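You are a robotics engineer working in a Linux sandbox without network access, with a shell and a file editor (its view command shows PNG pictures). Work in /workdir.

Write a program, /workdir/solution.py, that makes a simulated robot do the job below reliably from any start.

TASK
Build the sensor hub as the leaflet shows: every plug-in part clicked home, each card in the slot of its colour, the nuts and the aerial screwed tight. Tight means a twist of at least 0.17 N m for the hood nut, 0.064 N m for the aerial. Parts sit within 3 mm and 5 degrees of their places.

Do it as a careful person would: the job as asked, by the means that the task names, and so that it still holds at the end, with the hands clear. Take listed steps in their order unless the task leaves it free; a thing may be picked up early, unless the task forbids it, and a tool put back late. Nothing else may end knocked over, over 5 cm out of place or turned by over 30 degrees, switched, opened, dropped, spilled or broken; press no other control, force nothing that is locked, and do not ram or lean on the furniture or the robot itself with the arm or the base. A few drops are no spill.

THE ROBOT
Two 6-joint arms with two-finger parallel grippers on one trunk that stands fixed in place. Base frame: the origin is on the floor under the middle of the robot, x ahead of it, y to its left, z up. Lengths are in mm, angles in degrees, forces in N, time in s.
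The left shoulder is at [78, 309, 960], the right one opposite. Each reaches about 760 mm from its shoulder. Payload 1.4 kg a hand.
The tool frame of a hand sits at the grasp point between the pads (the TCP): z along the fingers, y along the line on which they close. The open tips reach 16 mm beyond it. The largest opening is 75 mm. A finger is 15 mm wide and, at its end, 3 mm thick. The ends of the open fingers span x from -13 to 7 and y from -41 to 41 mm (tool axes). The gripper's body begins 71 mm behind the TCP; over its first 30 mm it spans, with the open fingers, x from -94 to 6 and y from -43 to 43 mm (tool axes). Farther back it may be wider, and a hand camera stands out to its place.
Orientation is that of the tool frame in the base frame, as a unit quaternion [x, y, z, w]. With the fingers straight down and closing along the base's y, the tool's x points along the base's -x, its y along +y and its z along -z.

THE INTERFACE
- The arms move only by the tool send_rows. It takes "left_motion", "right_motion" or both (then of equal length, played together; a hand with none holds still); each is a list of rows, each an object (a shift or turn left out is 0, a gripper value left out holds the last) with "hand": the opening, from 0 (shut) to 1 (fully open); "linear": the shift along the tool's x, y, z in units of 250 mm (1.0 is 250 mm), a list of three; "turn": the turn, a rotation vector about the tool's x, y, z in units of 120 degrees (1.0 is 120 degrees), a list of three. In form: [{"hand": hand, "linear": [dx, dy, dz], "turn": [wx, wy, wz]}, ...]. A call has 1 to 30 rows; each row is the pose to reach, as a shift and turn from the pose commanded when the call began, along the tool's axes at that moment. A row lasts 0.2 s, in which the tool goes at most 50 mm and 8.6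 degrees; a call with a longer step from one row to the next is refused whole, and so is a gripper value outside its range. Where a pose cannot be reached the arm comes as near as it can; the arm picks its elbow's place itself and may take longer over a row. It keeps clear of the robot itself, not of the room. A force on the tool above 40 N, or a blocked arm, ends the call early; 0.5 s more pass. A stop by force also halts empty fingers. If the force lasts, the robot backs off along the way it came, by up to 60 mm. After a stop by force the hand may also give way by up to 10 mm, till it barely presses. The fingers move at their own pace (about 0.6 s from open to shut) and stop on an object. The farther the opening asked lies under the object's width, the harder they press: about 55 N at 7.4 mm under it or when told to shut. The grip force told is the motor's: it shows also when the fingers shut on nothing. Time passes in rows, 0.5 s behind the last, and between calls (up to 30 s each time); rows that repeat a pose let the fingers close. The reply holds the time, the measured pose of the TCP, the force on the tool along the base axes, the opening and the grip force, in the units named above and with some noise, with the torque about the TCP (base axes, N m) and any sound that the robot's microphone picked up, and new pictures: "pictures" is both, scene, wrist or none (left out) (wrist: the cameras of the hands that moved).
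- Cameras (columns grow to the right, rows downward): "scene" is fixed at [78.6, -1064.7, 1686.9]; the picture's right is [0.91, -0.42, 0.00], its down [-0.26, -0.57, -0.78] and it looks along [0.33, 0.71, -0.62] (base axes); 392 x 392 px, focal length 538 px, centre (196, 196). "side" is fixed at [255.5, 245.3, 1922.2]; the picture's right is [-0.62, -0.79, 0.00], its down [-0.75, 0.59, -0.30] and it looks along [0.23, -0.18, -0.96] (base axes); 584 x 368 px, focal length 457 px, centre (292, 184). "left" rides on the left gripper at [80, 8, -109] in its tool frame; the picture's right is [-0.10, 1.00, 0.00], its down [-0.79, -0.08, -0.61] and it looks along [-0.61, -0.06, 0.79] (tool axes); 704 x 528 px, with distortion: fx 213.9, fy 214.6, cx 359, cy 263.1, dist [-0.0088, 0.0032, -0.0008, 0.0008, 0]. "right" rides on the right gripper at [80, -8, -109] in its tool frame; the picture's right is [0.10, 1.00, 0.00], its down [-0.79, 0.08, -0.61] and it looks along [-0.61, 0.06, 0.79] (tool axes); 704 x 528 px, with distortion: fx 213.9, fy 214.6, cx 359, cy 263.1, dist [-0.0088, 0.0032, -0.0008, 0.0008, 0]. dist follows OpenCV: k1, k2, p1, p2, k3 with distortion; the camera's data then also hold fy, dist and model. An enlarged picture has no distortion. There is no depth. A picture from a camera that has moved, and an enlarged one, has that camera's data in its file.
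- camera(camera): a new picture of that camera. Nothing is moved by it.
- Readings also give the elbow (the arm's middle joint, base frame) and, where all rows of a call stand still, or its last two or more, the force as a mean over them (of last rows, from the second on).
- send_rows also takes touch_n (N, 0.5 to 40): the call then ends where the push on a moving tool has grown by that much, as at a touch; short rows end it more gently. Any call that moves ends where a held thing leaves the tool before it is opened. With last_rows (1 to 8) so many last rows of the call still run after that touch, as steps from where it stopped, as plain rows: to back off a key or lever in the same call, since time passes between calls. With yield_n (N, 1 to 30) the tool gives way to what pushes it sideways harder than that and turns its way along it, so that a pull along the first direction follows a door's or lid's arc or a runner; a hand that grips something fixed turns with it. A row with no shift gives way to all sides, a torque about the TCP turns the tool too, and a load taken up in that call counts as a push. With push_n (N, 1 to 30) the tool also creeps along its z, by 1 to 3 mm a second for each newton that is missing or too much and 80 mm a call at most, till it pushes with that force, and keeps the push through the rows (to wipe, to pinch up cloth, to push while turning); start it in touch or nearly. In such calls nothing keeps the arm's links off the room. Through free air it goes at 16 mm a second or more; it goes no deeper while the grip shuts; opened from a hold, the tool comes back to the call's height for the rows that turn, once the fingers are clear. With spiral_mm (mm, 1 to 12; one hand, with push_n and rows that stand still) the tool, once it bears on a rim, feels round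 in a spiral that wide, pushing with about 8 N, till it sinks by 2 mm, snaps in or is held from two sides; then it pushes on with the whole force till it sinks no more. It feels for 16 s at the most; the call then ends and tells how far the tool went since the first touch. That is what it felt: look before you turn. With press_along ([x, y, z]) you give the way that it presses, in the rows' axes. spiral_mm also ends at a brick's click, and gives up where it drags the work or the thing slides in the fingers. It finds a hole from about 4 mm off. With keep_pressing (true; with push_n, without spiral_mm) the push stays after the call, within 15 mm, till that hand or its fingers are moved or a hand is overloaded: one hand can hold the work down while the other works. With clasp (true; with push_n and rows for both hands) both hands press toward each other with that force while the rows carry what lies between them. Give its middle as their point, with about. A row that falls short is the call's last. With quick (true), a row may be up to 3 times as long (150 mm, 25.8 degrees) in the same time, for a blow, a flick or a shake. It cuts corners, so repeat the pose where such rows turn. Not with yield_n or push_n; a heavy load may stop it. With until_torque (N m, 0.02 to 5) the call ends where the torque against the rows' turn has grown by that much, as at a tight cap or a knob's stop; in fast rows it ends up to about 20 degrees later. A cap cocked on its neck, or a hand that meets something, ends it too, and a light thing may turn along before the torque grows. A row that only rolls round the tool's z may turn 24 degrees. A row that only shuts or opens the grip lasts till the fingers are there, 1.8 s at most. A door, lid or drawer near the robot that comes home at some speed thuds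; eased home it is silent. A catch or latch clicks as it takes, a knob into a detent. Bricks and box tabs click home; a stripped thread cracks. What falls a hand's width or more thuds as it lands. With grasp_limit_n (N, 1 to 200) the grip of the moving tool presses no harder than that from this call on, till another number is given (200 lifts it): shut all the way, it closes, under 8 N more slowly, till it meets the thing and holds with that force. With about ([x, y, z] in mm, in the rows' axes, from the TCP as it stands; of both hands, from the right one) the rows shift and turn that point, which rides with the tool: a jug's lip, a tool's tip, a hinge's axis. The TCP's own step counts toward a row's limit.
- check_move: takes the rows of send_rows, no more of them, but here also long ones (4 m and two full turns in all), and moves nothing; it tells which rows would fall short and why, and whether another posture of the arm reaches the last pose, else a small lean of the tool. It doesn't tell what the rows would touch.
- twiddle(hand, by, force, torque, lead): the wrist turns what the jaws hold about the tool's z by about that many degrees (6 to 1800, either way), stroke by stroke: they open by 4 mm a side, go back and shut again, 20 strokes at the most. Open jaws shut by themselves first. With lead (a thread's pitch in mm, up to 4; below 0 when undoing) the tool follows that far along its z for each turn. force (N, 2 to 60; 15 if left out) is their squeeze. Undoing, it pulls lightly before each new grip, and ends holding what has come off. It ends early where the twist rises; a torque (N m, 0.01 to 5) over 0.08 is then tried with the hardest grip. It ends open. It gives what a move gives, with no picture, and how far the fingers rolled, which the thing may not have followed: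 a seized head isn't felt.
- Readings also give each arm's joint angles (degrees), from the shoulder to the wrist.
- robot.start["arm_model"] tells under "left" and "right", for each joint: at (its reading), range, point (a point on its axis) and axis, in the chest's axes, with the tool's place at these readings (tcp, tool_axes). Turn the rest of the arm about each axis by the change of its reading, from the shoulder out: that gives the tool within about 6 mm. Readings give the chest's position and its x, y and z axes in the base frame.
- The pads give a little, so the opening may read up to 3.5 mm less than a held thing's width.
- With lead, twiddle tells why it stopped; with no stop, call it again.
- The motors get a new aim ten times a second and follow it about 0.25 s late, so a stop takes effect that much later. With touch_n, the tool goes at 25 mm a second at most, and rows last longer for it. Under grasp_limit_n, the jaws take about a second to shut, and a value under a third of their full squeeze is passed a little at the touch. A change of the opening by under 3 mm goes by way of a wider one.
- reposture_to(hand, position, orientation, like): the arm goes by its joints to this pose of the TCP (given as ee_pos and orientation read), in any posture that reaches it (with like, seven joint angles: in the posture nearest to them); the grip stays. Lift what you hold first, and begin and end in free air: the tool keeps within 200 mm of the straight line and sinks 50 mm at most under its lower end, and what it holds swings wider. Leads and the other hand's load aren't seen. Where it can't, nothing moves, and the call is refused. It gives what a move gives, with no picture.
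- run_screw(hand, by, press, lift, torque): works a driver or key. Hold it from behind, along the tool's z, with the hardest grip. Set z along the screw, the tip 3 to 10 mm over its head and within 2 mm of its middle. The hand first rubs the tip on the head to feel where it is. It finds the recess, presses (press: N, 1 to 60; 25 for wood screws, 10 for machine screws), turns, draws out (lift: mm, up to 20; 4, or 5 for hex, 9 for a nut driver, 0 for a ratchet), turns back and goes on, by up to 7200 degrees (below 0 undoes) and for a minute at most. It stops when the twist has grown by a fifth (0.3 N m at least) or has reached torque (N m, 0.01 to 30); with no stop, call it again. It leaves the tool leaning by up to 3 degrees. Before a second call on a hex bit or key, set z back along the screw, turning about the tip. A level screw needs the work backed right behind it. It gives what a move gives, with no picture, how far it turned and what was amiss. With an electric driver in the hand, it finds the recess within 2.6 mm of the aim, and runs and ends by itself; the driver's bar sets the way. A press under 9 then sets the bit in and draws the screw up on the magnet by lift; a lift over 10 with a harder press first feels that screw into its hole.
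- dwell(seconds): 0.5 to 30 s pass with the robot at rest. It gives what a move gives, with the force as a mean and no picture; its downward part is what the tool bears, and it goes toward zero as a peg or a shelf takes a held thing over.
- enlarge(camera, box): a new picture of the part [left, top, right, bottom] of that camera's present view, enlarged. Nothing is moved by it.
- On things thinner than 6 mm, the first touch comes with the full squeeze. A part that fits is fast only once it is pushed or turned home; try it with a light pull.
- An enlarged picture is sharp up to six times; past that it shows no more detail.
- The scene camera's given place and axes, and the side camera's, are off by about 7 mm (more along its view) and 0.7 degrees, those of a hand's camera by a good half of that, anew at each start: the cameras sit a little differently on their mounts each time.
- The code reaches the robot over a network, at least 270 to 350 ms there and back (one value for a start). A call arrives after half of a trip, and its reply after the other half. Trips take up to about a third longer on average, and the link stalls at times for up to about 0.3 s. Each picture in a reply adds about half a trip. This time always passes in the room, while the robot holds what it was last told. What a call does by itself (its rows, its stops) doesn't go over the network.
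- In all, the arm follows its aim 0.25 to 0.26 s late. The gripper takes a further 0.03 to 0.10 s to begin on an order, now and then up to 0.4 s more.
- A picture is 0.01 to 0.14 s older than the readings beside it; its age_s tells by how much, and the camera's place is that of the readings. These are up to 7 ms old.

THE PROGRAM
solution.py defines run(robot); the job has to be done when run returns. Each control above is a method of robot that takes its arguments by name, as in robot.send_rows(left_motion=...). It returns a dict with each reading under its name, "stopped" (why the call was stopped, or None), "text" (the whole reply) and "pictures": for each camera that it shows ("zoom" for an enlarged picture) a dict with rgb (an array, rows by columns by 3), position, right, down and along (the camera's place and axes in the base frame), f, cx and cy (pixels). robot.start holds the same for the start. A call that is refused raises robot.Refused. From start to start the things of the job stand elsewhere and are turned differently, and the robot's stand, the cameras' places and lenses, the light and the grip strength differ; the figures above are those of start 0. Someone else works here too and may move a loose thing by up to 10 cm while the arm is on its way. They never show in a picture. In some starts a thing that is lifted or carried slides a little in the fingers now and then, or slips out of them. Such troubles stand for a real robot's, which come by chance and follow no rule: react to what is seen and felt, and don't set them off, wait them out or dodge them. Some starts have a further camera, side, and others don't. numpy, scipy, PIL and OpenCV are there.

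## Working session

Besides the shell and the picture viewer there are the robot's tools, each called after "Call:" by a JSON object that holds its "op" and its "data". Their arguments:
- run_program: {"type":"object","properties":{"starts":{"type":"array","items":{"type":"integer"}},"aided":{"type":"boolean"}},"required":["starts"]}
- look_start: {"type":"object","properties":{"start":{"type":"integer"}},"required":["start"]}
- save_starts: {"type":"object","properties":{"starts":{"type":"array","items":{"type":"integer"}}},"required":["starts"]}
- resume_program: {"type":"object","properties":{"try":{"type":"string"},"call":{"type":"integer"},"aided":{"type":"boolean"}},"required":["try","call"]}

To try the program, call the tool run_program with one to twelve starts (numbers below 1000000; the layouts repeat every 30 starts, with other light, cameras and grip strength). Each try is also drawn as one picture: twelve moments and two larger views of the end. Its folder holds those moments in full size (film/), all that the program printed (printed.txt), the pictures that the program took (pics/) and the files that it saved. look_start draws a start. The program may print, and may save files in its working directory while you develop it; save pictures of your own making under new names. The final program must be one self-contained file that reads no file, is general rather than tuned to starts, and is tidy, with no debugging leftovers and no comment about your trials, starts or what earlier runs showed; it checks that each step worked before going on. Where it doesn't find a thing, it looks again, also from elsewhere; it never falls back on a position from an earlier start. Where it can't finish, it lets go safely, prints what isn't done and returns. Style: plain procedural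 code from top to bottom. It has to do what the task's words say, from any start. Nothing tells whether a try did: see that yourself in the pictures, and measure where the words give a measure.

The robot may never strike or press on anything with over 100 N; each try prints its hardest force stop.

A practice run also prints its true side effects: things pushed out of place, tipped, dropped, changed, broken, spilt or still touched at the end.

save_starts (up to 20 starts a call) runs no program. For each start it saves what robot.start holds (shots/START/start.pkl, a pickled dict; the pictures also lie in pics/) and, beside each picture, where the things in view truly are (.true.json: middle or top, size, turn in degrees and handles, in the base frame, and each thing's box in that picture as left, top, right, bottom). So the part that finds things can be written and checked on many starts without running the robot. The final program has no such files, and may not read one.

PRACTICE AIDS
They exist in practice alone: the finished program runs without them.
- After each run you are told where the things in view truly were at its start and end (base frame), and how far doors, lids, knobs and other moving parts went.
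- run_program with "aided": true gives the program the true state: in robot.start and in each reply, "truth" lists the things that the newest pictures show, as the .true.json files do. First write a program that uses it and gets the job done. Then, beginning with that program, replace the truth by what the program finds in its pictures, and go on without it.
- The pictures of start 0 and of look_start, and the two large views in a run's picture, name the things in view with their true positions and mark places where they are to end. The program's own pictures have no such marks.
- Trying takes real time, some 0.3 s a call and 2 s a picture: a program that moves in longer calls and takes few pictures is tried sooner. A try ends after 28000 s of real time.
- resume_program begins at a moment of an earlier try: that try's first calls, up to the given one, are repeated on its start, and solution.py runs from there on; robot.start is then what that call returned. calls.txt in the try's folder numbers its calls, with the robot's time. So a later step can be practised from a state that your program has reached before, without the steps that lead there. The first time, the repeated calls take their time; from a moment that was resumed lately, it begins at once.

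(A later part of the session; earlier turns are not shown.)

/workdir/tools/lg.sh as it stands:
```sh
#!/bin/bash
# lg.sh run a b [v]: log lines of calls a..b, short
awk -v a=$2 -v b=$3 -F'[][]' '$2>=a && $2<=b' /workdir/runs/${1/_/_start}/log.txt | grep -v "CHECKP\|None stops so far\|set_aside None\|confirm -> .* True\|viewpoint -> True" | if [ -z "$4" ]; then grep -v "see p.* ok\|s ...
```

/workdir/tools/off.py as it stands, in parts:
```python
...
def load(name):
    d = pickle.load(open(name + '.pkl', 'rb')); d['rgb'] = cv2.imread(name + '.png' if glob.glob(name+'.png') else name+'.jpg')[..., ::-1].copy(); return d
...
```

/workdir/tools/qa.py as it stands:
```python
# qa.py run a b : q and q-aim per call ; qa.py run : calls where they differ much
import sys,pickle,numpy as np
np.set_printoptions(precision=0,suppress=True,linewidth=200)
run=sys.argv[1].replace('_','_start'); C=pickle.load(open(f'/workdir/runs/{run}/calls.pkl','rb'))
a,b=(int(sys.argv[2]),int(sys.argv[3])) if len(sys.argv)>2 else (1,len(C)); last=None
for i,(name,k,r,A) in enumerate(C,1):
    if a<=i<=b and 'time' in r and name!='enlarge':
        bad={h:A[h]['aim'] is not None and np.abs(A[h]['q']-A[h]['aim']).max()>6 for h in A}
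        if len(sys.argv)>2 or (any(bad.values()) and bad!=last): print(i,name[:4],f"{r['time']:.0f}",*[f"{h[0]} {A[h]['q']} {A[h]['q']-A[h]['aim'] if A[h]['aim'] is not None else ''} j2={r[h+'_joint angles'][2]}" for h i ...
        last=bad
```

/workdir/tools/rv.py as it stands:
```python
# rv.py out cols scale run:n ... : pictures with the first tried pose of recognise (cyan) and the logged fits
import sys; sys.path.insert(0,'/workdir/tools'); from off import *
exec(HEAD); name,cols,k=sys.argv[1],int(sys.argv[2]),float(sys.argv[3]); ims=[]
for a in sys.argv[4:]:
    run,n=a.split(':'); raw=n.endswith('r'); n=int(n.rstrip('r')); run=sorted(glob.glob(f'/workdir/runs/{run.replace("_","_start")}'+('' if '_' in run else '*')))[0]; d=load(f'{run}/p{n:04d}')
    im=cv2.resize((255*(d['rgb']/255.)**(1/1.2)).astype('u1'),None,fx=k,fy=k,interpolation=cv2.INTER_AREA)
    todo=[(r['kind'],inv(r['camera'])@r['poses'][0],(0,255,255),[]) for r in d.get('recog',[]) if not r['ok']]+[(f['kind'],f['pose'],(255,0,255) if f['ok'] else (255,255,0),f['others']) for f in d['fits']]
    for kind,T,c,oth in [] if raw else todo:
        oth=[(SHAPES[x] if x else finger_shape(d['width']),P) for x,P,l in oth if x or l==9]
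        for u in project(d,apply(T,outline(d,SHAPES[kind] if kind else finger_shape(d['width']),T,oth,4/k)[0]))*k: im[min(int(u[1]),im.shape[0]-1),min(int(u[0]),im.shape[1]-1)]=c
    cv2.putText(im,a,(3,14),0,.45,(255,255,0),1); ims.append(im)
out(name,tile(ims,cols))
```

```bash
cd /workdir && for s in 90 95; do echo == $s; tools/lg.sh 020_$s 150 560 | grep "heard\|=====\|line_up ->\|pushed\|push ->" | sed 's/> send_rows None//; s/ stops so far.*//; s/q\[.*//; s/ w [0-9.]*//; s/t[0-9]* //' | tr '\n' ' ' | sed 's/\[[0-9]*\] do_job =====/\n/g' | cut -c1-520; echo; done
```

```text
== 90

 board [0 0] [201] line_up -> True [-0.1 -0 10.2 -0.1 0.1 0 ]  [211] line_up -> True [-0.1 0.4 11.1 0.1 -0.1 0 ]  [223] line_up -> True [1.5 0.7 11.3 0.1 -0.1 -0.2]  [231] line_up -> True [-1.8 -0.1 10.2 -0.2 -0.1 0.1]  
 relay [98 38] [252] line_up -> True [-0.1 -0.4 9.8 -0.1 -0 0 ]  [254]  heard: snap [254] pushed F [1 -0 16] z 792.0 [255] pushed F [-1 1 0] z 796.3 [255] push -> True [0.7 0.2 0.2] 
 relay [66 38] [269] line_up -> True [0.3 0.2 8.2 0 0.1 0.1]  [271]  heard: snap [271] pushed F [0 -0 14] z 795.4 [272] pushed F [-2 0 4] z 798.5 [272] push -> True [0.2 -0.5 0.2] 
 relay [34 38] [304] line_up -> True [0.3 0.8 9.5 0.1 -0 0.1]  [306]  heard: snap [306] pushed F [2 -2 14] z 795.6 [307] pushed F [2 -2 5] z 798.7 [307] push -> True [0.8 0 0.5] 
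 fuse [82 -3] [326] line_up -> True [-1.5 1.6 10.1 -0.3 0.4 -180 ]  [328]  heard: snap [328] pushed F [-2 -1 13] z 789.3 [329] pushed F [-2 -2 1] z 791.7 [329] push -> True [1.8 0.2 0.5] 
 fuse [42 -3] [347] line_up -> True [-0.4 -0.2 6.6 -0 0.2 -0.2]  [348]  heard: snap [349] pushed F [2 1 14] z 790.7 [350] pushed F [1 0 21] z 789.0 [351] pushed F [1 0 27] z 786.5 [352] pushed F [-1 -0 0] z 793.4 [352] push -> False [0.6 -0 0.4] [355] line_up -> False [1.5 -1.8 9.5 -0 -0.3 0.1]  
 flex [-96 -48] [453] line_up -> False [-2.4 -3.1 35.9 -0.6 0.4 0.6]  [475] line_up -> False [-2.7 -1.7 39.7 -2.1 0.1 0.9]  

== 95
[200] line_up -> True [0.3 0.2 10.7 0.1 -0 -0.3]  [209] line_up -> True [-0.5 -0.3 9.7 -0.1 0.1 -0.1]  [220] line_up -> True [0.8 -0.5 11.2 0 0.1 -0 ]  [231] line_up -> True [-2.7 0.1 10 -0.1 -0 0 ]  
 relay [98 38] [255] line_up -> True [-0.8 0.2 7.9 0.2 0 0.1]  [257] pushed F [1 1 14] z 797.2 [258]  heard: snap [258] pushed F [0 0 20] z 792.8 [259] pushed F [2 0 1] z 797.8 [259] push -> True [0.2 -0.3 0.3] 
 relay [66 38] [278] line_up -> True [0 0.5 12.4 -0.1 -0.1 0 ]  [280]  heard: snap [280] pushed F [-2 1 15] z 795.8 [281] pushed F [-3 2 3] z 799.0 [281] push -> True [1.5 0.5 0.4] 
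 relay [34 38] [299] line_up -> True [0.5 0.2 8.7 0 -0.1 0.1]  [301]  heard: snap [301] pushed F [-2 2 14] z 793.7 [302] pushed F [-1 2 2] z 797.9 [302] push -> True [1.1 -0.2 0.5] 
 fuse [82 -3] [322] line_up -> True [-0.1 -0.4 9.4 0.1 0.1 179.8]  [323]  heard: snap [324] pushed F [-1 0 15] z 792.8 [325] pushed F [0 0 23] z 790.6 [326] pushed F [-1 1 28] z 786.1 [327] pushed F [4 -5 -1] z 878.6 [327] push -> False [34 84.3 10.8] [329] line_up -> False [24.1 17.2 142.7 17.6 35.4 -174.1]  [364] line_up -> False [-22.3 35.7 62.1 0.2 15.4 -178.9]  
 fuse [42 -3] 
```

```bash
cd /workdir && grep "=====\|DONE" runs/020_start65/log.txt | head -14 | cut -c1-70; tools/lg.sh 020_65 205 400 | grep -v "pick -> True" | head -100
```

```text
[152] t349 do_job ===== board [0. 0.]
[192] t458   do_job -> board DONE=True cpu 81
[192] t458 do_job ===== blue [-95.  20.]
[692] t1535   do_job -> blue DONE=False cpu 284
[692] t1535 do_job ===== yellow [-67.  20.]
[959] t2337   do_job -> yellow DONE=False cpu 342
[959] t2337 do_job ===== red [-39.  20.]
[1057] t2630   do_job -> red DONE=True cpu 360
[206] t499 lose blue [425 394 746]
[206] t499 confirm -> blue False
[208] recog p208 blue 12 YES [404 359 742] -28 80 1.4s
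[208] t499 pick -> False width 71.6
[208] t499 pick left blue give w56 open72 tilt11 at [384.8 369.3 738 ] y-27.6 l80.4 q[-9 35 114 20 83 -36]
[212] t516 settle -> False [20 -1.5 4.7] F[0 0 -0]
[216] t526 settle -> False [18.4 2.5 4.2] F[1 0 2]
[217] t532 bear -> [13.3 1.8 3 ] F[1 -0 3]
[218] t533 close_on -> False width 47.2 of 56.0
[220] t536 pick -> False width 72.4
[220] t536 pick left blue give w56 open72 tilt27 at [384.7 370 738.8] y-28.6 l81.8 q[-15 28 128 1 71 -39]
[222] t539 lose blue [404 360 742]
[222] t539 confirm -> blue False
[224] recog p224 blue 12 YES [406 364 741] -47 82 1.8s
[224] t539 pick -> False width 72.4
[224] t539 pick left blue give w56 open72 tilt27 at [391.4 379.4 737.7] y-46.5 l81.5 q[-16 30 123 10 65 -60]
[228] t554 settle -> False [3.2 -4.1 0.4] F[-1 -0 0]
[232] t564 settle -> False [2.5 1.4 0.5] F[-1 1 2]
[233] t568 bear -> [2.3 1.1 0.3] F[0 1 4]
[235] t572 hand_over left
[248] t601 hand_over -> True
[248] t601 line_up right blue (0, 0) goal [423.3 99.4 767.2] y-90.8 l0.1
[253] see p253 l blue NO sh 0.60 chi 84 srch 24 d [2.4 4.9 2.3 1.1 -1.3 -0.3] sd [3.3 1.2 0.8 1 1.9 1.3] 0.2s
[253] see p253 l blue NO sh 0.54 chi -1 srch 64 d [2.3 4.9 1.6 5.7 -14.4 -3.4] sd [2.8 1.1 1.4 0.8 0.9 1 ] 0.3s
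[259] t636 line_up -> True [0 0.2 23.4 0 0.1 0.2] q[51 55 56 46 111 50]
[260] t643 bear -> [3.9 -1.7 0.5] F[-3 -4 -1]
[261] pushed F [-1 -1 14] z 811.4 w 11.2
[262] pushed F [-0 0 21] z 808.1 w 11.2
[263] pushed F [-1 -0 28] z 802.4 w 11.2
[264] pushed F [-2 -4 0] z 815.3 w 11.2
[264] t654 push -> False [3.5 -2.3 0.7]
[264] t654 line_up right blue (0, 0) goal [424 100.3 766.8] y-91.0 l0.2
[273] t679 settle -> False [1.4 -0.5 0.4] F[2 2 0]
[273] t679 line_up -> True [0.8 1.2 22 -0 0.1 -0.4] q[51 56 54 48 112 50]
[274] t686 bear -> [4.3 -1.6 0.7] F[-0 3 1]
[275] pushed F [1 1 15] z 811.4 w 11.2
[276] pushed F [-0 -1 21] z 808.6 w 11.2
[277] pushed F [-1 -2 27] z 799.5 w 11.2
[278] pushed F [1 1 -1] z 926.2 w 11.2
[278] t697 push -> False [51.3 112.3 17.6]
[278] t697 line_up right blue (1.3, 0) goal [424.8 100.4 766.8] y-91.0 l0.2
[283] see p283 l blue NO sh 0.00 chi -1 srch 13 d [0 0 0 -0 -0 0] sd [100 100 100 100 100 100] 0.2s
[283] see p283 l blue NO sh 0.00 chi -1 srch 40 d [0 0 0 -0 -0 0] sd [100 100 100 100 100 100] 0.1s
[287] t733 settle -> False [57.2 135.3 20.6] F[1 1 1]
[289] see p289 l blue NO sh 0.90 chi 64 srch 21 d [-4.1 4.7 3.5 3 0.2 -0.1] sd [84.6 44.2 24.2 21.1 40.5 69.1] 0.2s
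[297] t773 settle -> False [52.6 116.1 16.6] F[-1 -3 0]
[297] t773 line_up -> True [-35 28.4 137.4 10.3 13 -0 ] q[52 45 55 41 113 51]
[300] t793 bear -> [45.5 89.5 12.7] F[1 1 -0]
[301] pushed F [-3 -3 8] z 879.9 w 11.2
[302] pushed F [-2 -1 7] z 847.1 w 11.2
[303] pushed F [-2 0 16] z 844.4 w 11.2
[304] pushed F [-1 0 -1] z 889.6 w 11.2
[304] t804 push -> False [46.2 81.3 12.1]
[304] t804 set_aside blue
[304] t804 put_down right [538 -20 740] y-45.0 l0.0
[307] see p307 r blue NO sh 0.41 chi -1 srch 28 d [-1.1 0.7 1.2 -0.7 0.7 0 ] sd [0.6 2 1.9 3.2 1 1.1] 0.2s
[309] t824 settle -> False [45.6 113.5 17.1] F[-1 -0 -1]
[312] t843 bear -> [52.6 89.5 12.9] F[-4 -2 0]
[315] t847 lose blue [562 22 762]
[315] t847 confirm -> blue False
[351] see p351 r None NO sh 0.83 chi 66 srch 18 d [-1 0.4 3.3 -0.3 -0.1 -0.2] sd [0.6 0.2 0.7 0.4 0.4 0.4] 0.2s
[355] recog p355 blue 12 YES [650 78 759] 15 179 1.5s
[355] t919 lose blue [650 78 759]
[391] see p391 r None NO sh 0.84 chi 76 srch 16 d [-1.1 0.5 3.4 -0.4 -0.1 -0.2] sd [0.6 0.2 0.7 0.4 0.4 0.4] 0.1s
[395] recog p395 blue 12 YES [650 78 760] 8 179 1.8s
[395] t992 lose blue [650 78 760]
```

```bash
cd /workdir && export OMP_NUM_THREADS=1; python3 tools/qa.py 020_65 276 278 | sed 's/l \[.*j2=0.0 r/r/'; python3 tools/qa.py 020_65 263 264| sed 's/l \[.*j2=0.0 r/r/'; python3 tools/qa.py 020_95 326 327| sed 's/ r \[.*//'; python3 - <<'E'
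import pickle
C=pickle.load(open('/workdir/runs/020_start65/calls.pkl','rb'))
print([k for k in C[276][2] if k not in C[275][2]])
E
for s in 66 67; do echo == $s; tools/lg.sh 020_$s 150 560 | grep "heard\|=====\|line_up ->\|pushed\|push ->\|bear\|hand_over ->" | sed 's/> send_rows None//; s/ stops so far.*//; s/q\[.*//; s/ w [0-9.]*//; s/t[0-9]* //; s/^\[[0-9]*\] \([^dl]\)/\1/; s/F *\[[-0-9]* [-0-9]* /F[/' | tr '\n' ' ' | sed 's/\[[0-9]*\] do_job =====/\n/g' | cut -c1-620; echo; done; W=170 tools/lg.sh 020_65 236 259 v | grep "see.*blue\|settle"; python3 tools/rv.py a 4 0.55 020_65:240 020_65:243 020_65:252 020_65:253 020_65:255 020_65:256 020_65:267 020_65:268
```

```text
276 send 691 r [ 52.  58.  57.  43. 110.  50.] [-0. -7. -4. -5.  3. -0.] j2=0.0 
277 send 693 r [ 52.  58.  58.  43. 110.  50.] [ -0. -10.  -5.  -6.   4.  -0.] j2=0.0 
278 send 697 r [ 52.  45.  61.  35. 115.  50.] [  1. -13.   4. -10.   4.  -0.] j2=0.0 
263 send 651 r [ 52.  57.  59.  42. 110.  51.] [ -0. -10.  -6.  -5.   4.  -0.] j2=0.0 
264 send 654 r [ 52.  56.  59.  42. 110.  50.] [-0. -0.  0. -1.  0. -0.] j2=0.0 
326 send 839 l [47. 66. 44. 61. 94. 45.] [  0. -10.  -5.   0.  -2.  -0.] j2=0.0
327 send 842 l [46. 57. 41. 61. 93. 45.] [-1. -9. -3.  0. -2. -0.] j2=0.0
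[]
== 66
[167] line_up -> True [1.1 0.2 11.9 -0 -0.2 -0.2]  bear -> [1.4 6 0.5] F[3] [176] line_up -> True [-0.4 -0.2 10.8 -0.1 0.1 -0.1]  bear -> [3 5.7 0.8] F[3] [187] line_up -> True [1.4 -0.3 11.4 -0.1 0.1 0.1]  bear -> [1.8 5.2 0.6] F[1] [198] line_up -> True [-1.8 -0.6 10.1 -0.2 0 0 ]  bear -> [0.4 -0.5 0.1] F[0] 
 blue [-95 20] bear -> [4.8 -4.6 1.2] F[-0] bear -> [1.4 4 0.5] F[10] hand_over -> False bear -> [4.9 0 0.9] F[5] bear -> [2.5 4.1 0.6] F[7] hand_over -> True [282] line_up -> True [0.2 0.2 22.3 0.1 -0.2 0.2]  bear -> [6 17.3 2.1] F[4] pushed F[17] z 829.8 pushed F[25] z 825.0 pushed F[3] z 832.7 pushed F[7] z 832.4 push -> False [8.3 16.1 3 ] [297] line_up -> True [-1.9 -1 24.4 0.1 0.2 0.2]  bear -> [0.5 5.5 0.3] F[3]  heard: snap pushed F[15] z 812.1 pushed F[1] z 815.4 push -> True [0.1 -1.5 0.2] 
 yellow [-67 20] bear -> [0.5 -1.3 0.5] F[0] hand_over -> True [335] line_up -> True [0.1 -0.4 21.7 -0.2 0 -0.1]  bear -> [3.7 -1.4 0.6] F[2] pushed F[14] z 813.9 pushed F[22] z 811.9 pushed F[2] z 817.2 pushed F[2] z 818.0 push -> False [5.6 -0.9 1.2] [348] line_up -> True [-0.4 0.3 21 -0.1 0.1 0 ]  bear -> [3.3 -0.9 0.5] F[3] pushed F[14] z 814.2 pushed F[21] z 811.5 pushed F[2] z 817.7 pushed F[-0] z 817.5 push -> False [2.9 -1.4 0.4] [361] line_up -> True [1.9 -0.1 22.3 0.1 -0 -0.2]  bear -> [1.1 6.1 0.3] F[3]  heard: snap pushed F[14] z 814.2 pushed F[1] z 817.5 push -> True [1 -1.4 0.2] 
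 red [-39 20] bear -> [0.5 -1.2 0.5] F[1] bear -> [1.6 4 0.4] F[7] hand_over -> True [420] line_up -> True [-0.9 0.8 24.4 0.1 0.2 0.2]  bear -> [6.9 17.1 1.9] F[8] pushed F[16] z 832.8 pushed F[19] z 810.1 pushed F[27] z 806.1 pushed F[-1] z 815.1 push -> False [4.8 -4.2 0.7] [432] line_up -> True [0.1 0.1 21.7 0 -0.1 0.1]  bear -> [0.2 4.5 0.3] F[5]  heard: snap pushed F[14] z 812.4 pushed F[4] z 815.5 push -> True [0.9 -1 0.1] 

== 67
[169] line_up -> True [0.2 0 10.9 -0 0.1 -0.1]  bear -> [2.4 6.3 0.8] F[-0] [180] line_up -> True [-0.1 0.6 11.6 0.1 -0.1 0.3]  bear -> [2.1 0.8 0.2] F[1] 
 blue [-95 20] bear -> [0.4 0.9 0.2] F[2] hand_over -> False bear -> [2.5 0.3 0.7] F[3] bear -> [1.1 0.7 0.4] F[4] hand_over -> False bear -> [0.7 1.7 0.3] F[1] bear -> [0.2 0.5 0.2] F[2] hand_over -> True [261] line_up -> True [0.3 0.1 22.3 0.1 -0 0 ]  bear -> [4.9 4.7 1.3] F[4] pushed F[15] z 821.6 pushed F[23] z 817.8 pushed F[2] z 817.5 pushed F[1] z 817.2 push -> False [7.5 -2.8 1.5] [273] line_up -> True [-0.5 -0.4 22.4 -0.1 0.1 0.1]  bear -> [4.7 -1.6 1.1] F[1] pushed F[14] z 813.6 pushed F[22] z 809.9 pushed F[4] z 816.6 pushed F[1] z 817.1 push -> False [5.3 -1.3 1.1] [287] line_up -> True [1.2 1.3 23.9 
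 yellow [-67 20] bear -> [0.9 0.9 0.1] F[2] hand_over -> True [408] line_up -> True [0.4 0.5 21.5 0.2 -0 -0.3]  bear -> [1 4.1 0.4] F[4]  heard: snap pushed F[15] z 816.3 pushed F[0] z 819.2 push -> True [1 -0.7 0.1] 
 red [-39 20] bear -> [0.3 0.8 0.3] F[0] hand_over -> True [447] line_up -> True [-0 -0.4 22.6 0.1 0.1 0.2]  bear -> [4.1 -1.2 0.7] F[0] pushed F[14] z 815.1 pushed F[21] z 813.6 pushed F[29] z 805.9 pushed F[3] z 818.0 push -> False [4.1 -0.8 0.5] [459] line_up -> True [0 -0.2 23.6 -0.1 0.1 -0 ]  bear -> [1 6 0.1] F[5]  heard: snap pushed F[14] z 815.1 pushed F[1] z 817.4 push -> True [1.4 -0.8 0.2] 

[236] see p236 l blue ok sh 0.94 chi 1 srch 85 d [0.3 0.1 1.3 0.8 -0.1 0.8] sd [1 0.3 1.2 0.8 0.7 0.8] 0.2s
[238] see p238 l blue ok sh 0.77 chi 1 srch 46 d [-0 -0.2 0.1 -0.3 0.2 0.6] sd [1 0.3 1.2 0.8 0.7 0.8] 0.3s
[240] see p240 r blue ok sh 0.72 chi 2 srch 43 d [-0.3 -1.7 -1 -0.8 0.4 0.3] sd [0.6 1.9 1.7 1 0.9 1 ] 0.3s
[242] t589 settle -> True [1.8 -4.3 0.6] F[-3 -0 -0]
[243] see p243 r blue ok sh 0.73 chi 2 srch 31 d [-0.4 2.4 -1.6 -0.2 -0.1 -0.6] sd [0.6 1.6 1.2 0.9 0.9 1 ] 0.3s
[245] t597 settle -> True [1 -0.6 0.3] F[-0 1 0]
[252] see p252 r blue ok sh 0.71 chi 7 srch 43 d [-0.8 -5.9 3.6 -1.2 0.8 2 ] sd [0.7 1.8 1 1 0.9 1 ] 0.1s
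[253] see p253 l blue NO sh 0.60 chi 84 srch 24 d [2.4 4.9 2.3 1.1 -1.3 -0.3] sd [3.3 1.2 0.8 1 1.9 1.3] 0.2s
[253] see p253 l blue NO sh 0.54 chi -1 srch 64 d [2.3 4.9 1.6 5.7 -14.4 -3.4] sd [2.8 1.1 1.4 0.8 0.9 1 ] 0.3s
[255] t626 settle -> True [0.7 -2.9 0.3] F[4 5 0]
[256] see p256 r blue ok sh 0.61 chi 18 srch 76 d [3.8 1.2 -0.4 0.3 -4.3 -3.4] sd [0.6 1.5 0.9 1 0.9 1 ] 0.1s
[257] see p257 l blue ok sh 0.77 chi 8 srch 26 d [0.5 2.3 -1.9 1 0.8 1.2] sd [2.8 1 1 0.7 0.9 0.8] 0.3s
[259] t636 settle -> True [0.2 0.9 0.2] F[3 5 0]Traceback (most recent call last):
  File "/workdir/tools/rv.py", line 5, in <module>
    run,n=a.split(':'); raw=n.endswith('r'); n=int(n.rstrip('r')); run=sorted(glob.glob(f'/workdir/runs/{run.replace("_","_start")}'+('' if '_' in run else '*')))[0]; d=load(f'{run}/p{n:04d}')
                                                                                                                                                                         ~~~~^^^^^^^^^^^^^^^^^^^
  File "/workdir/tools/off.py", line 5, in load
    d = pickle.load(open(name + '.pkl', 'rb')); d['rgb'] = cv2.imread(name + '.png' if glob.glob(name+'.png') else name+'.jpg')[..., ::-1].copy(); return d
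                    ~~~~^^^^^^^^^^^^^^^^^^^^^
FileNotFoundError: [Errno 2] No such file or directory: '/workdir/runs/020_start65/p0255.pkl'
```

```bash
cd /workdir && ls runs | cut -c1-3 | uniq | tr '\n' ' '; for f in dev/e3.py dev/e4.py dev/e5.py dev/e6.py; do echo "## $f"; grep -v "^$" $f | head -14 | cut -c1-170; done; echo; head -20 ana/fr2.py | cut -c1-170
```

```text
002 003 004 005 006 007 008 009 010 011 012 013 014 015 016 017 018 019 020 ## dev/e3.py
def main(robot):
    # start 2: chassis (580,90)
    post = A(605, 218, 800)
    R = tool(-5, 35)
    hop('left', post - 90 * R[:, 2], R, hold=2)
    zoom('left', post, 2.5, 'a0')
    move('left', post, R, step=15, hold=2)
    zoom('left', post, 2.5, 'a1')
    move('left', post, R, grip=0, hold=5)
    for k in range(1, 5):
        move('left', post + A(-25 * k, 25*k, 0), R, step=5, hold=1)
    zoom('left', post+A(-100,100,0), 2.5, 'a2')
    move('left', S.cmd['left'][0], R, grip=75, hold=4)
    move('left', S.cmd['left'][0] + A(-30, 0, 120), R, hold=1)
## dev/e4.py
def main(robot):
    rng = np.random.default_rng(int(robot.start['left_ee_pos'][0]))
    print('T0', time.time())
    ch = A(*truth('chassis')[0]['centre']); bd = A(*truth('board')[0]['centre']); hd = A(*truth('hood')[0]['centre'])
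    print(robot.check_move(left_motion=[{'linear': [0, 0, 0.1]}, {'linear': [-3, 0, 0.1]}])['text'])
    for h, s in (('left', 1), ('right', -1)): jmove(h, A(280, 480 * s, 980), tool(0, 10))
    for h, s in (('left', 1), ('right', -1)):
        jmove(h, A(430, 300 * s, 900), tool(0, 0))
        for g in (75, 40, 15, 0):
            move(h, *S.cmd[h], grip=g, hold=4, show=False); zoom(h, meas(h)[0], 3, f'fin_{h}{g}')
        move(h, *S.cmd[h], grip=75, hold=3, show=False)
        n = 0
        while n < 22:
            pt = ch + A(rng.uniform(-30, 30), rng.uniform(-60, 60), -36) if n < 16 else (bd if s > 0 else hd)
## dev/e5.py
def jrows(h, qs, grip=None, **kw):
    p0, Rc = S.cmd[h]; W = [fk(h, q) for q in qs]
    rows = [{'linear': (Rc.T @ (a - p0) / 250).tolist(), 'turn': (rv(Rc.T @ b) / 120).tolist(), **({} if grip is None else {'hand': grip / 75})} for a, b in W]
    r = call('send_rows', **{h + '_motion': rows}, **kw); S.cmd[h] = W[-1]; LOG[-1][2]['qcmd'] = (h, qs[-1]); return r
def main(robot):
    rng = np.random.default_rng(3)
    h = 'left'
    jmove(h, A(430, 230, 900), tool(-20, 10))
    q0 = ik(h, *S.cmd[h])[0]
    for k in range(5): call('dwell', seconds=0.5 + k); LOG[-1][2]['qcmd'] = (h, q0)
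    sg = A(1, 1, -1, 1, 1, 1) * A(1, 1, 1, 2, 2, 2)
    for a in [.1, .2, .3, .4, .5, .6, .8, 1, 1.2, 1.4, 1.3, 1.2, 1.1, 1, .9, .8, .6, .4, .2, 0, -.5, -1, 1, 1, 1, -1, -1, -1, 1, 2, 2, 0, 0]:
        jrows(h, [q0 + a * sg])
    for amp in (1, .5, 1, .5):
## dev/e6.py
def main(robot):
    import io, contextlib
    with contextlib.redirect_stdout(io.StringIO()):
      for h, s in (('left', 1), ('right', -1)): jmove(h, A(250, 520 * s, 1000), tool(40 * s, 10))
      for h, s in (('left', 1), ('right', -1)):
        n = 0
        for x, y, z, yaw, tilt in [(350,490,975,15,1),(500,470,960,10,20),(530,270,960,-5,22),(350,260,975,-5,-2),(330,50,975,-20,2),(480,50,960,-15,24)]:
            R = tool(yaw * s, tilt); p = A(x, y * s, z)
            assert margin(h, p, R) > 1
            jmove(h, p, R, grip=(15, 45, 75, 75, 75, 75)[n], hold=3)
            save(call('enlarge', camera=h, box=[152., 0., 566., 310.5])['pictures']['zoom'], f'sv_{h}{n}')
            if n < 3: zoom(h, meas(h)[0], 3, f'fin_{h}{n}')
            n += 1
        jmove(h, A(250, 520 * s, 1000), tool(40 * s, 10))

exec(open('/workdir/dev/lib0.py').read())
def jac(h,q):
    p,R=fk(h,q); J=[]
    for j in range(6):
        d=np.zeros(6); d[j]=.01; p2,R2=fk(h,q+d); J.append(np.r_[(p2-p)/1000,np.radians(rv(R2@R.T))]/np.radians(.01))
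    return np.array(J).T
L=pickle.load(open('runs/008_start8/log.pkl','rb')); E=[];T=[]
for n,(name,kw,r) in enumerate(L):
    if 'qcmd' not in r: continue
    h,qc=r['qcmd']; q=np.array(r[h+'_joint angles'])[[0,1,3,4,5,6]]
    E.append(np.radians(qc-q)); T.append(jac(h,q).T@np.r_[r[h+'_contact_force'],r[h+'_wrist_torque']])
    if n in range(6,40): print(q-qc, T[-1])
E=np.array(E);T=np.array(T)
for j in range(6): print(j,np.polyfit(E[:,j],T[:,j],1),np.corrcoef(E[:,j],T[:,j])[0,1])
print()
L=pickle.load(open('runs/005_start2/log.pkl','rb'))
for k in range(1,5):
    r=L[5+k][2]; qc=ik('left',A(605-25*k,218+25*k,800),tool(-5,35))[0]; q=np.array(r['left_joint angles'])[[0,1,3,4,5,6]]
    t=jac('left',q).T@np.r_[r['left_contact_force'],r['left_wrist_torque']]; print(q-qc,t,t/np.radians(q-qc))
```

```bash
cd /workdir; ls; wc -l src/*.py dev/dbg.py; cat m.sh; cat src/a_geo.py src/b_arm.py
```

```text
__pycache__
ana
b.sh
dev
m.sh
pics
runs
shots
solution.py
src
start0
tools
v
    91 src/a_geo.py
    51 src/b_arm.py
   150 src/c_models.py
   172 src/d_vision.py
   137 src/e_state.py
   125 src/f_move.py
    64 src/g_look.py
   109 src/h_plan.py
   337 src/i_find.py
   212 src/j_grasps.py
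   214 src/k_handle.py
   115 src/l_drag.py
   135 src/m_build.py
    94 dev/dbg.py
  2006 total
#!/bin/bash
cd /workdir; cat src/[a-y]_*.py dev/dbg.py "$@" > solution.py; python3 -m py_compile solution.py; date
import itertools
import re

import cv2
import numpy as np
from scipy.ndimage import maximum_filter1d
from scipy.spatial import ConvexHull
from scipy.spatial.transform import Rotation

TABLE = 740.0
HANDS = ('left', 'right')
SIDE = {'left': 1, 'right': -1}
OTHER = {'left': 'right', 'right': 'left'}


# ---------------------------------------------------------------- poses

def vec(*values):
    return np.array(values, float)


def first(items):
    return items[0]


def norm(v):
    return float(np.linalg.norm(v))


def unit(v):
    return v / np.maximum(np.linalg.norm(v, axis=-1, keepdims=True), 1e-9)


def wrap(angle, period=360):
    return (angle + period / 2) % period - period / 2


def shift(x, y, z):
    pose = np.eye(4)
    pose[:3, 3] = x, y, z
    return pose


def turn(x, y, z):
    """The pose of a rotation vector in degrees."""
    pose = np.eye(4)
    pose[:3, :3] = cv2.Rodrigues(np.radians(vec(x, y, z)))[0]
    return pose


def frame(place, axes):
    pose = shift(*place)
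    pose[:3, :3] = Rotation.from_matrix(axes).as_matrix()
    return pose


def rotvec(pose):
    return Rotation.from_matrix(pose[..., :3, :3]).as_rotvec(degrees=True)


def twist(pose):
    return np.concatenate([pose[..., :3, 3], rotvec(pose)], -1)


def from_twist(v):
    return shift(*v[:3]) @ turn(*v[3:])


def inv(pose):
    return np.linalg.inv(pose)


def apply(pose, points):
    return points @ pose[:3, :3].T + pose[:3, 3]


def yaw_of(pose):
    return float(np.degrees(np.arctan2(pose[1, 0] - pose[0, 1], pose[0, 0] + pose[1, 1])))


def lean_of(pose):
    return float(np.degrees(np.arccos(np.clip(pose[2, 2], -1, 1))))


def upright(x, y, z, yaw):
    return shift(x, y, z) @ turn(0, 0, yaw)


def pointing(yaw, tilt=0.0):
    """Fingers down, leaning by tilt so that they point toward the heading yaw."""
    return turn(0, 0, yaw) @ turn(0, 180 - tilt, 0)


# ---------------------------------------------------------------- kinematics

LOWEST = vec(-148, -88, 20, -88, 2, -118)
HIGHEST = vec(173, 118, 175, 88, 178, 118)
STIFFNESS = vec(80, 80, 80, 20, 10, 10)
FRICTION = vec(0.33, 0.9, 0.5, 0.6, 0.55, 0.45)


def shoulder(hand):
    return shift(60, 300 * SIDE[hand], 960)


def chain(hand, q):
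    """The tool's pose seen from the shoulder."""
    s = SIDE[hand]
    return (turn(0, 0, -s * q[0]) @ shift(20, 0, 0) @ turn(0, q[1], 0) @ shift(0, 0, 264)
            @ turn(0, q[2] - 90, 0) @ shift(245, 0, 60) @ turn(0, q[3], 0) @ shift(74, 0, 0)
            @ turn(0, 0, s * (q[4] - 90)) @ turn(-s * q[5], 0, 0) @ turn(0, 90, 0) @ shift(44, 0, 166.3))


def unchain(hand, pose):
    """The joint angles for tool poses seen from the shoulder. Out of reach, the elbow comes out straight."""
    x, y, z, place = (pose[..., :3, i] for i in range(4))
    wrist = place - 166.3 * z - 44 * x
    heading = np.arctan2(wrist[..., 1], wrist[..., 0])
    ahead = np.stack([np.cos(heading), np.sin(heading), 0 * heading], -1)
    aside = np.stack([-np.sin(heading), np.cos(heading), 0 * heading], -1)
    swing = np.arcsin(np.clip((z * aside).sum(-1), -1, 1))
    pitch = np.arctan2(-z[..., 2], (z * ahead).sum(-1))
    roll = np.arctan2((x * aside).sum(-1), (y * aside).sum(-1))
    out = (wrist * ahead).sum(-1) - 20 - 74 * np.cos(pitch)
    up = wrist[..., 2] + 74 * np.sin(pitch)
    upper, fore = 264, np.hypot(245, 60)
    bend = np.arccos(np.clip((out ** 2 + up ** 2 - upper ** 2 - fore ** 2) / (2 * upper * fore), -1, 1))
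    lift = np.arctan2(out, up) - np.arctan2(fore * np.sin(bend), upper + fore * np.cos(bend))
    elbow, s = bend + np.arctan2(60, 245), SIDE[hand]
    return np.degrees(np.stack([-s * heading, lift, elbow, pitch - lift - elbow + np.pi / 2,
                                s * swing + np.pi / 2, -s * roll], -1))


def leeway(q):
    return np.minimum(q - LOWEST, HIGHEST - q).min(-1)


def mount(hand):
    """The hand camera's given pose in the tool frame."""
    s = SIDE[hand]
    right, along = vec(-0.0978 * s, 0.9952, 0), vec(-0.6093, -0.0599 * s, 0.7907)
    return frame(vec(80, 8 * s, -109.1), np.stack([right, np.cross(along, right), along], 1))
```

```bash
cd /workdir; cat src/e_state.py src/f_move.py
```

```text
# ---------------------------------------------------------------- what is known: one Kalman filter for arms and things

# An arm's errors: of its base, its joints' zeros, its tool, a part that changes as it moves, and its camera's mount.
ARM_SPREAD = vec(6, 6, 7, 0.6, 0.6, 0.6, 0.2, 0.4, 0.8, 2.5, 1.2, 2.5, 2.3, 2.3, 2.3,
                 0.8, 0.8, 0.8, 0.25, 0.25, 0.25, 3, 3, 3, 0.4, 0.4, 0.4)
SLOTS = {'left': np.arange(27), 'right': np.arange(27, 54)}
WORLD = {}
ARMS = {}
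THINGS = []


def begin(robot):
    kinds = [kind for kind, count in COUNTS.items() for _ in range(count)]
    THINGS[:] = [{'kind': kind, 'slots': 54 + 6 * i + np.arange(6), 'found': False, 'hand': None, 'home': False, 'failed': []}
                 for i, kind in enumerate(kinds)]
    spread = np.concatenate([ARM_SPREAD, ARM_SPREAD, np.zeros(6 * len(kinds))])
    WORLD.update(robot=robot, state=0 * spread, spread=np.diag(spread ** 2), heard=[], suspects=[], kept=[])
    for hand in HANDS:
        WORLD['state'][SLOTS[hand][2]] = -5
        ARMS[hand] = {'held': None, 'q': np.zeros(6), 'sag': np.zeros(6), 'synced': False}
    take_readings(robot.start)


def take_readings(reply):
    for hand, arm in ARMS.items():
        if hand + '_ee_pos' in reply:
            q = np.delete(reply[hand + '_joint angles'], 2).astype(float)
            place = apply(shoulder(hand), chain(hand, q)[:3, 3])
            rates = np.array([apply(shoulder(hand), chain(hand, q + 0.01 * e)[:3, 3]) - place for e in np.eye(6)]) * 100
            q += rates @ np.linalg.solve(rates.T @ rates + 30 * np.eye(3), reply[hand + '_ee_pos'] - place)
            kept, drift = np.exp(-max(0, np.abs(q - arm['q']).max() - 0.3) / 25), SLOTS[hand][15:21]
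            WORLD['state'][drift] *= kept
            WORLD['spread'][drift] *= kept
            WORLD['spread'][:, drift] *= kept
            WORLD['spread'][drift, drift] += (1 - kept ** 2) * ARM_SPREAD[15:21] ** 2
            arm.update(q=q, width=reply[hand + '_grip_width'])


def call(name, **arguments):
    reply = getattr(WORLD['robot'], name)(**arguments)
    take_readings(reply)
    WORLD['heard'] += re.findall(r'snap|pop|crack', ' '.join(re.findall(r'heard:.*', reply['text'])))
    return reply


def arm_ends(hand):
    error = WORLD['state'][SLOTS[hand]]
    return shoulder(hand) @ from_twist(error[:6]), error[6:12], shift(*error[12:15]) @ from_twist(error[15:21])


def tool_pose(hand, q=None):
    """Where the tool truly is at the joint readings q, or now."""
    base, zeros, tool = arm_ends(hand)
    return base @ chain(hand, (ARMS[hand]['q'] if q is None else q) + zeros) @ tool


def joints_for(hand, pose):
    base, zeros, tool = arm_ends(hand)
    return unchain(hand, inv(base) @ pose @ inv(tool)) - zeros


def lens(hand):
    error = WORLD['state'][SLOTS[hand]]
    return shift(*error[21:24]) @ mount(hand) @ turn(*error[24:])


def camera_pose(hand, q=None):
    return tool_pose(hand, q) @ lens(hand)


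def own_pose(thing):
    """A thing's pose on its carrier."""
    return thing['anchor'] @ from_twist(WORLD['state'][thing['slots']])


def carrier_of(thing):
    """The pose of what a thing moves with: the hand that holds it, the chassis once it is home, or else the room."""
    return tool_pose(thing['hand']) if thing['hand'] else own_pose(the('chassis')) if thing['home'] else np.eye(4)


def pose_of(thing):
    return carrier_of(thing) @ own_pose(thing)


def place_of(thing):
    return apply(pose_of(thing), MIDDLES[thing['kind']])


def loosen(thing, slack):
    """Adds doubt to a thing's pose; slack holds shifts and turns along the axes of the room."""
    axes = np.kron(np.eye(2), pose_of(thing)[:3, :3])
    WORLD['spread'][np.ix_(thing['slots'], thing['slots'])] += axes.T @ np.diag(np.square(slack)) @ axes


def set_pose(thing, pose, slack, hand=None, home=False):
    thing.update(found=True, hand=hand, home=home)
    thing['anchor'] = inv(carrier_of(thing)) @ pose
    WORLD['state'][thing['slots']] = 0
    WORLD['spread'][thing['slots']] = WORLD['spread'][:, thing['slots']] = 0
    loosen(thing, slack)


def things_of(*kinds):
    return [thing for thing in THINGS if thing['kind'] in kinds]


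def the(kind):
    return things_of(kind)[0]


def known(*skipped):
    return [thing for thing in THINGS if thing['found'] and not any(thing is other for other in skipped)]


def linearised(function, slots):
    """A pose that depends on the state, and the rates of its twist."""
    pose, rates, state = function(), np.zeros((6, len(WORLD['state']))), WORLD['state']
    for slot in slots:
        state[slot] += 0.01
        rates[:, slot] = twist(inv(pose) @ function()) * 100
        state[slot] -= 0.01
    return pose, rates


def correct(rates, residual, noise, gate):
    """The filter's update. A measurement far outside what was expected is left out."""
    spread = WORLD['spread']
    inverse = np.linalg.inv(rates @ spread @ rates.T + noise)
    surprise = residual @ inverse @ residual
    if surprise < gate:
        gain = spread @ rates.T @ inverse / max(1, surprise / 25)
        WORLD['state'] += gain @ residual
        spread = spread - gain @ rates @ spread
        WORLD['spread'] = (spread + spread.T) / 2
    return surprise < gate


# ---------------------------------------------------------------- moving the arms

def sync(hand):
    """Gives the arm an absolute command, so that the command that later rows start from is known."""
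    arm = ARMS[hand]
    arm['aim'] = np.clip(arm['q'], LOWEST + 1, HIGHEST - 1)
    pose = shoulder(hand) @ chain(hand, arm['aim'])
    try:
        call('reposture_to', hand=hand, position=pose[:3, 3].tolist(),
             orientation=Rotation.from_matrix(pose[:3, :3]).as_quat().tolist())
        arm['synced'] = True
    except WORLD['robot'].Refused:
        arm['synced'] = False


def aim_of(hand):
    if not ARMS[hand]['synced']:
        sync(hand)
    return ARMS[hand]['aim']


def paced(hand, aims, pace):
    """Joint commands, one a row, that pass through the aims at no more than pace (mm a row)."""
    rows = []
    for a, b in zip(aims, aims[1:]):
        poses = np.array([chain(hand, q) for q in np.linspace(a, b, 7)])
        steps = twist(inv(poses[:-1]) @ poses[1:])
        length = 6 * max(np.linalg.norm(steps[:, :3], axis=1).max(), 5.5 * np.linalg.norm(steps[:, 3:], axis=1).max())
        rows += list(np.linspace(a, b, int(length / pace) + 2)[1:])
    return rows


def play(rows, opening=None, **options):
    """Runs each hand's command through its list of joint aims, one a row. Gives the last reply."""
    rows = {hand: paced(hand, [aim_of(hand), *aims], 47) for hand, aims in rows.items()}
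    count = max(map(len, rows.values()))
    for begun in range(0, count, 30):
        motions = {}
        for hand, aims in rows.items():
            part = [np.clip(aims[min(i, len(aims) - 1)], LOWEST - 2, HIGHEST + 1) for i in range(begun, min(count, begun + 30))]
            steps = twist(inv(chain(hand, ARMS[hand]['aim'])) @ np.array([chain(hand, q) for q in part]))
            motions[hand + '_motion'] = [{'linear': (s[:3] / 250).tolist(), 'turn': (s[3:] / 120).tolist()} for s in steps]
            if opening is not None:
                motions[hand + '_motion'][0]['hand'] = float(np.clip(opening / 75, 0, 1))
            ARMS[hand]['aim'] = part[-1]
        reply = call('send_rows', **motions, **options)
        if reply['stopped']:
            for hand in rows:
                ARMS[hand].update(aim=ARMS[hand]['q'], synced=False)
            break
    return reply


def follow(paths, pace=42, **options):
    """Takes each hand along a path of joint readings. The command leads each joint by its sag and its friction."""
    rows = {}
    for hand, path in paths.items():
        q, aims = ARMS[hand]['q'], [aim_of(hand)]
        for goal in path:
            aims.append(goal + ARMS[hand]['sag'] + 0.8 * FRICTION * np.clip((goal - q) / 0.5, -1, 1))
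            q = goal
        rows[hand] = paced(hand, aims, pace) + aims[-1:]
    return play(rows, **options)


def line(hand, *poses, step=25):
    """Joint readings along straight lines from the tool's present pose through the poses."""
    path, here = [], tool_pose(hand)
    for pose in poses:
        change = twist(inv(here) @ pose)
        count = int(max(norm(change[:3]), 4 * norm(change[3:])) / step) + 1
        path += [joints_for(hand, here @ from_twist(change * (i + 1) / count)) for i in range(count)]
        here = pose
    return path


def slide(hand, *poses, pace=25, **options):
    return follow({hand: line(hand, *poses)}, pace, **options)


def straining(hand, point, force):
    """How far the command has to lead the joints for the tool to bear on a point with a force."""
    q, local = ARMS[hand]['q'], apply(inv(tool_pose(hand)), point)
    levers = np.array([apply(tool_pose(hand, q + 0.01 * e), local) - point for e in np.eye(6)]) * 100
    return np.degrees(np.degrees(levers @ force / 1000) / STIFFNESS)


def wiggle(hand, aims, size=1.5, **options):
    """Goes through the aims with a small tremor that dies away, so that no joint stays stuck by its friction."""
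    aims = [aims[0]] * (len(aims) % 2) + list(aims) + [aims[-1]] * 6
    sizes = np.minimum(size, np.linspace(0.5 + 0.12 * len(aims), 0.6, len(aims))) * (-1) ** np.arange(len(aims))
    return play({hand: [aim + k * FRICTION * (1, 1, -1, 1, 1, 1) for aim, k in zip(aims, sizes)] + aims[-1:]}, **options)


def miss_of(hand, pose, point):
    """How far off the pose the tool is: sideways at the point, in height, and in angle."""
    error = tool_pose(hand) @ inv(pose)
    off = apply(error, point) - point
    return norm(off[:2]), off[2], norm(rotvec(error))


def settle(hand, pose, within=0.6, tries=4, point=None):
    """Brings the tool to a pose nearby in free air, learning how far the joints sag there."""
    arm = ARMS[hand]
    for attempt in range(tries):
        path = line(hand, pose, step=5)
        wiggle(hand, [q + arm['sag'] for q in path + path[-1:] * (4 - len(path))])
        sideways, height, angle = miss_of(hand, pose, pose[:3, 3] if point is None else point)
        arm['sag'] += (0.9 if max(sideways, abs(height) / 2) > 1.5 else 0.5) * np.clip(arm['aim'] - arm['q'] - arm['sag'], -1, 1)
        if max(sideways, abs(height) / 2.5, angle) < within:
            return True
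    return False


def bear(hand, pose, point, force, rows=8, size=1.5):
    """Moves a little way to a pose, trembling, and bears down on whatever holds the tool back with up to that force."""
    arm, strain = ARMS[hand], straining(hand, point, vec(0, 0, -force))
    path = [q + arm['sag'] for q in line(hand, pose, step=2)]
    return wiggle(hand, path + [path[-1] + strain * min(1, (i + 1) / 5) for i in range(rows)], size)


def grip(hand, opening, **options):
    return call('send_rows', **{hand + '_motion': [{'hand': float(np.clip(opening / 75, 0, 1))}]}, **options)
```

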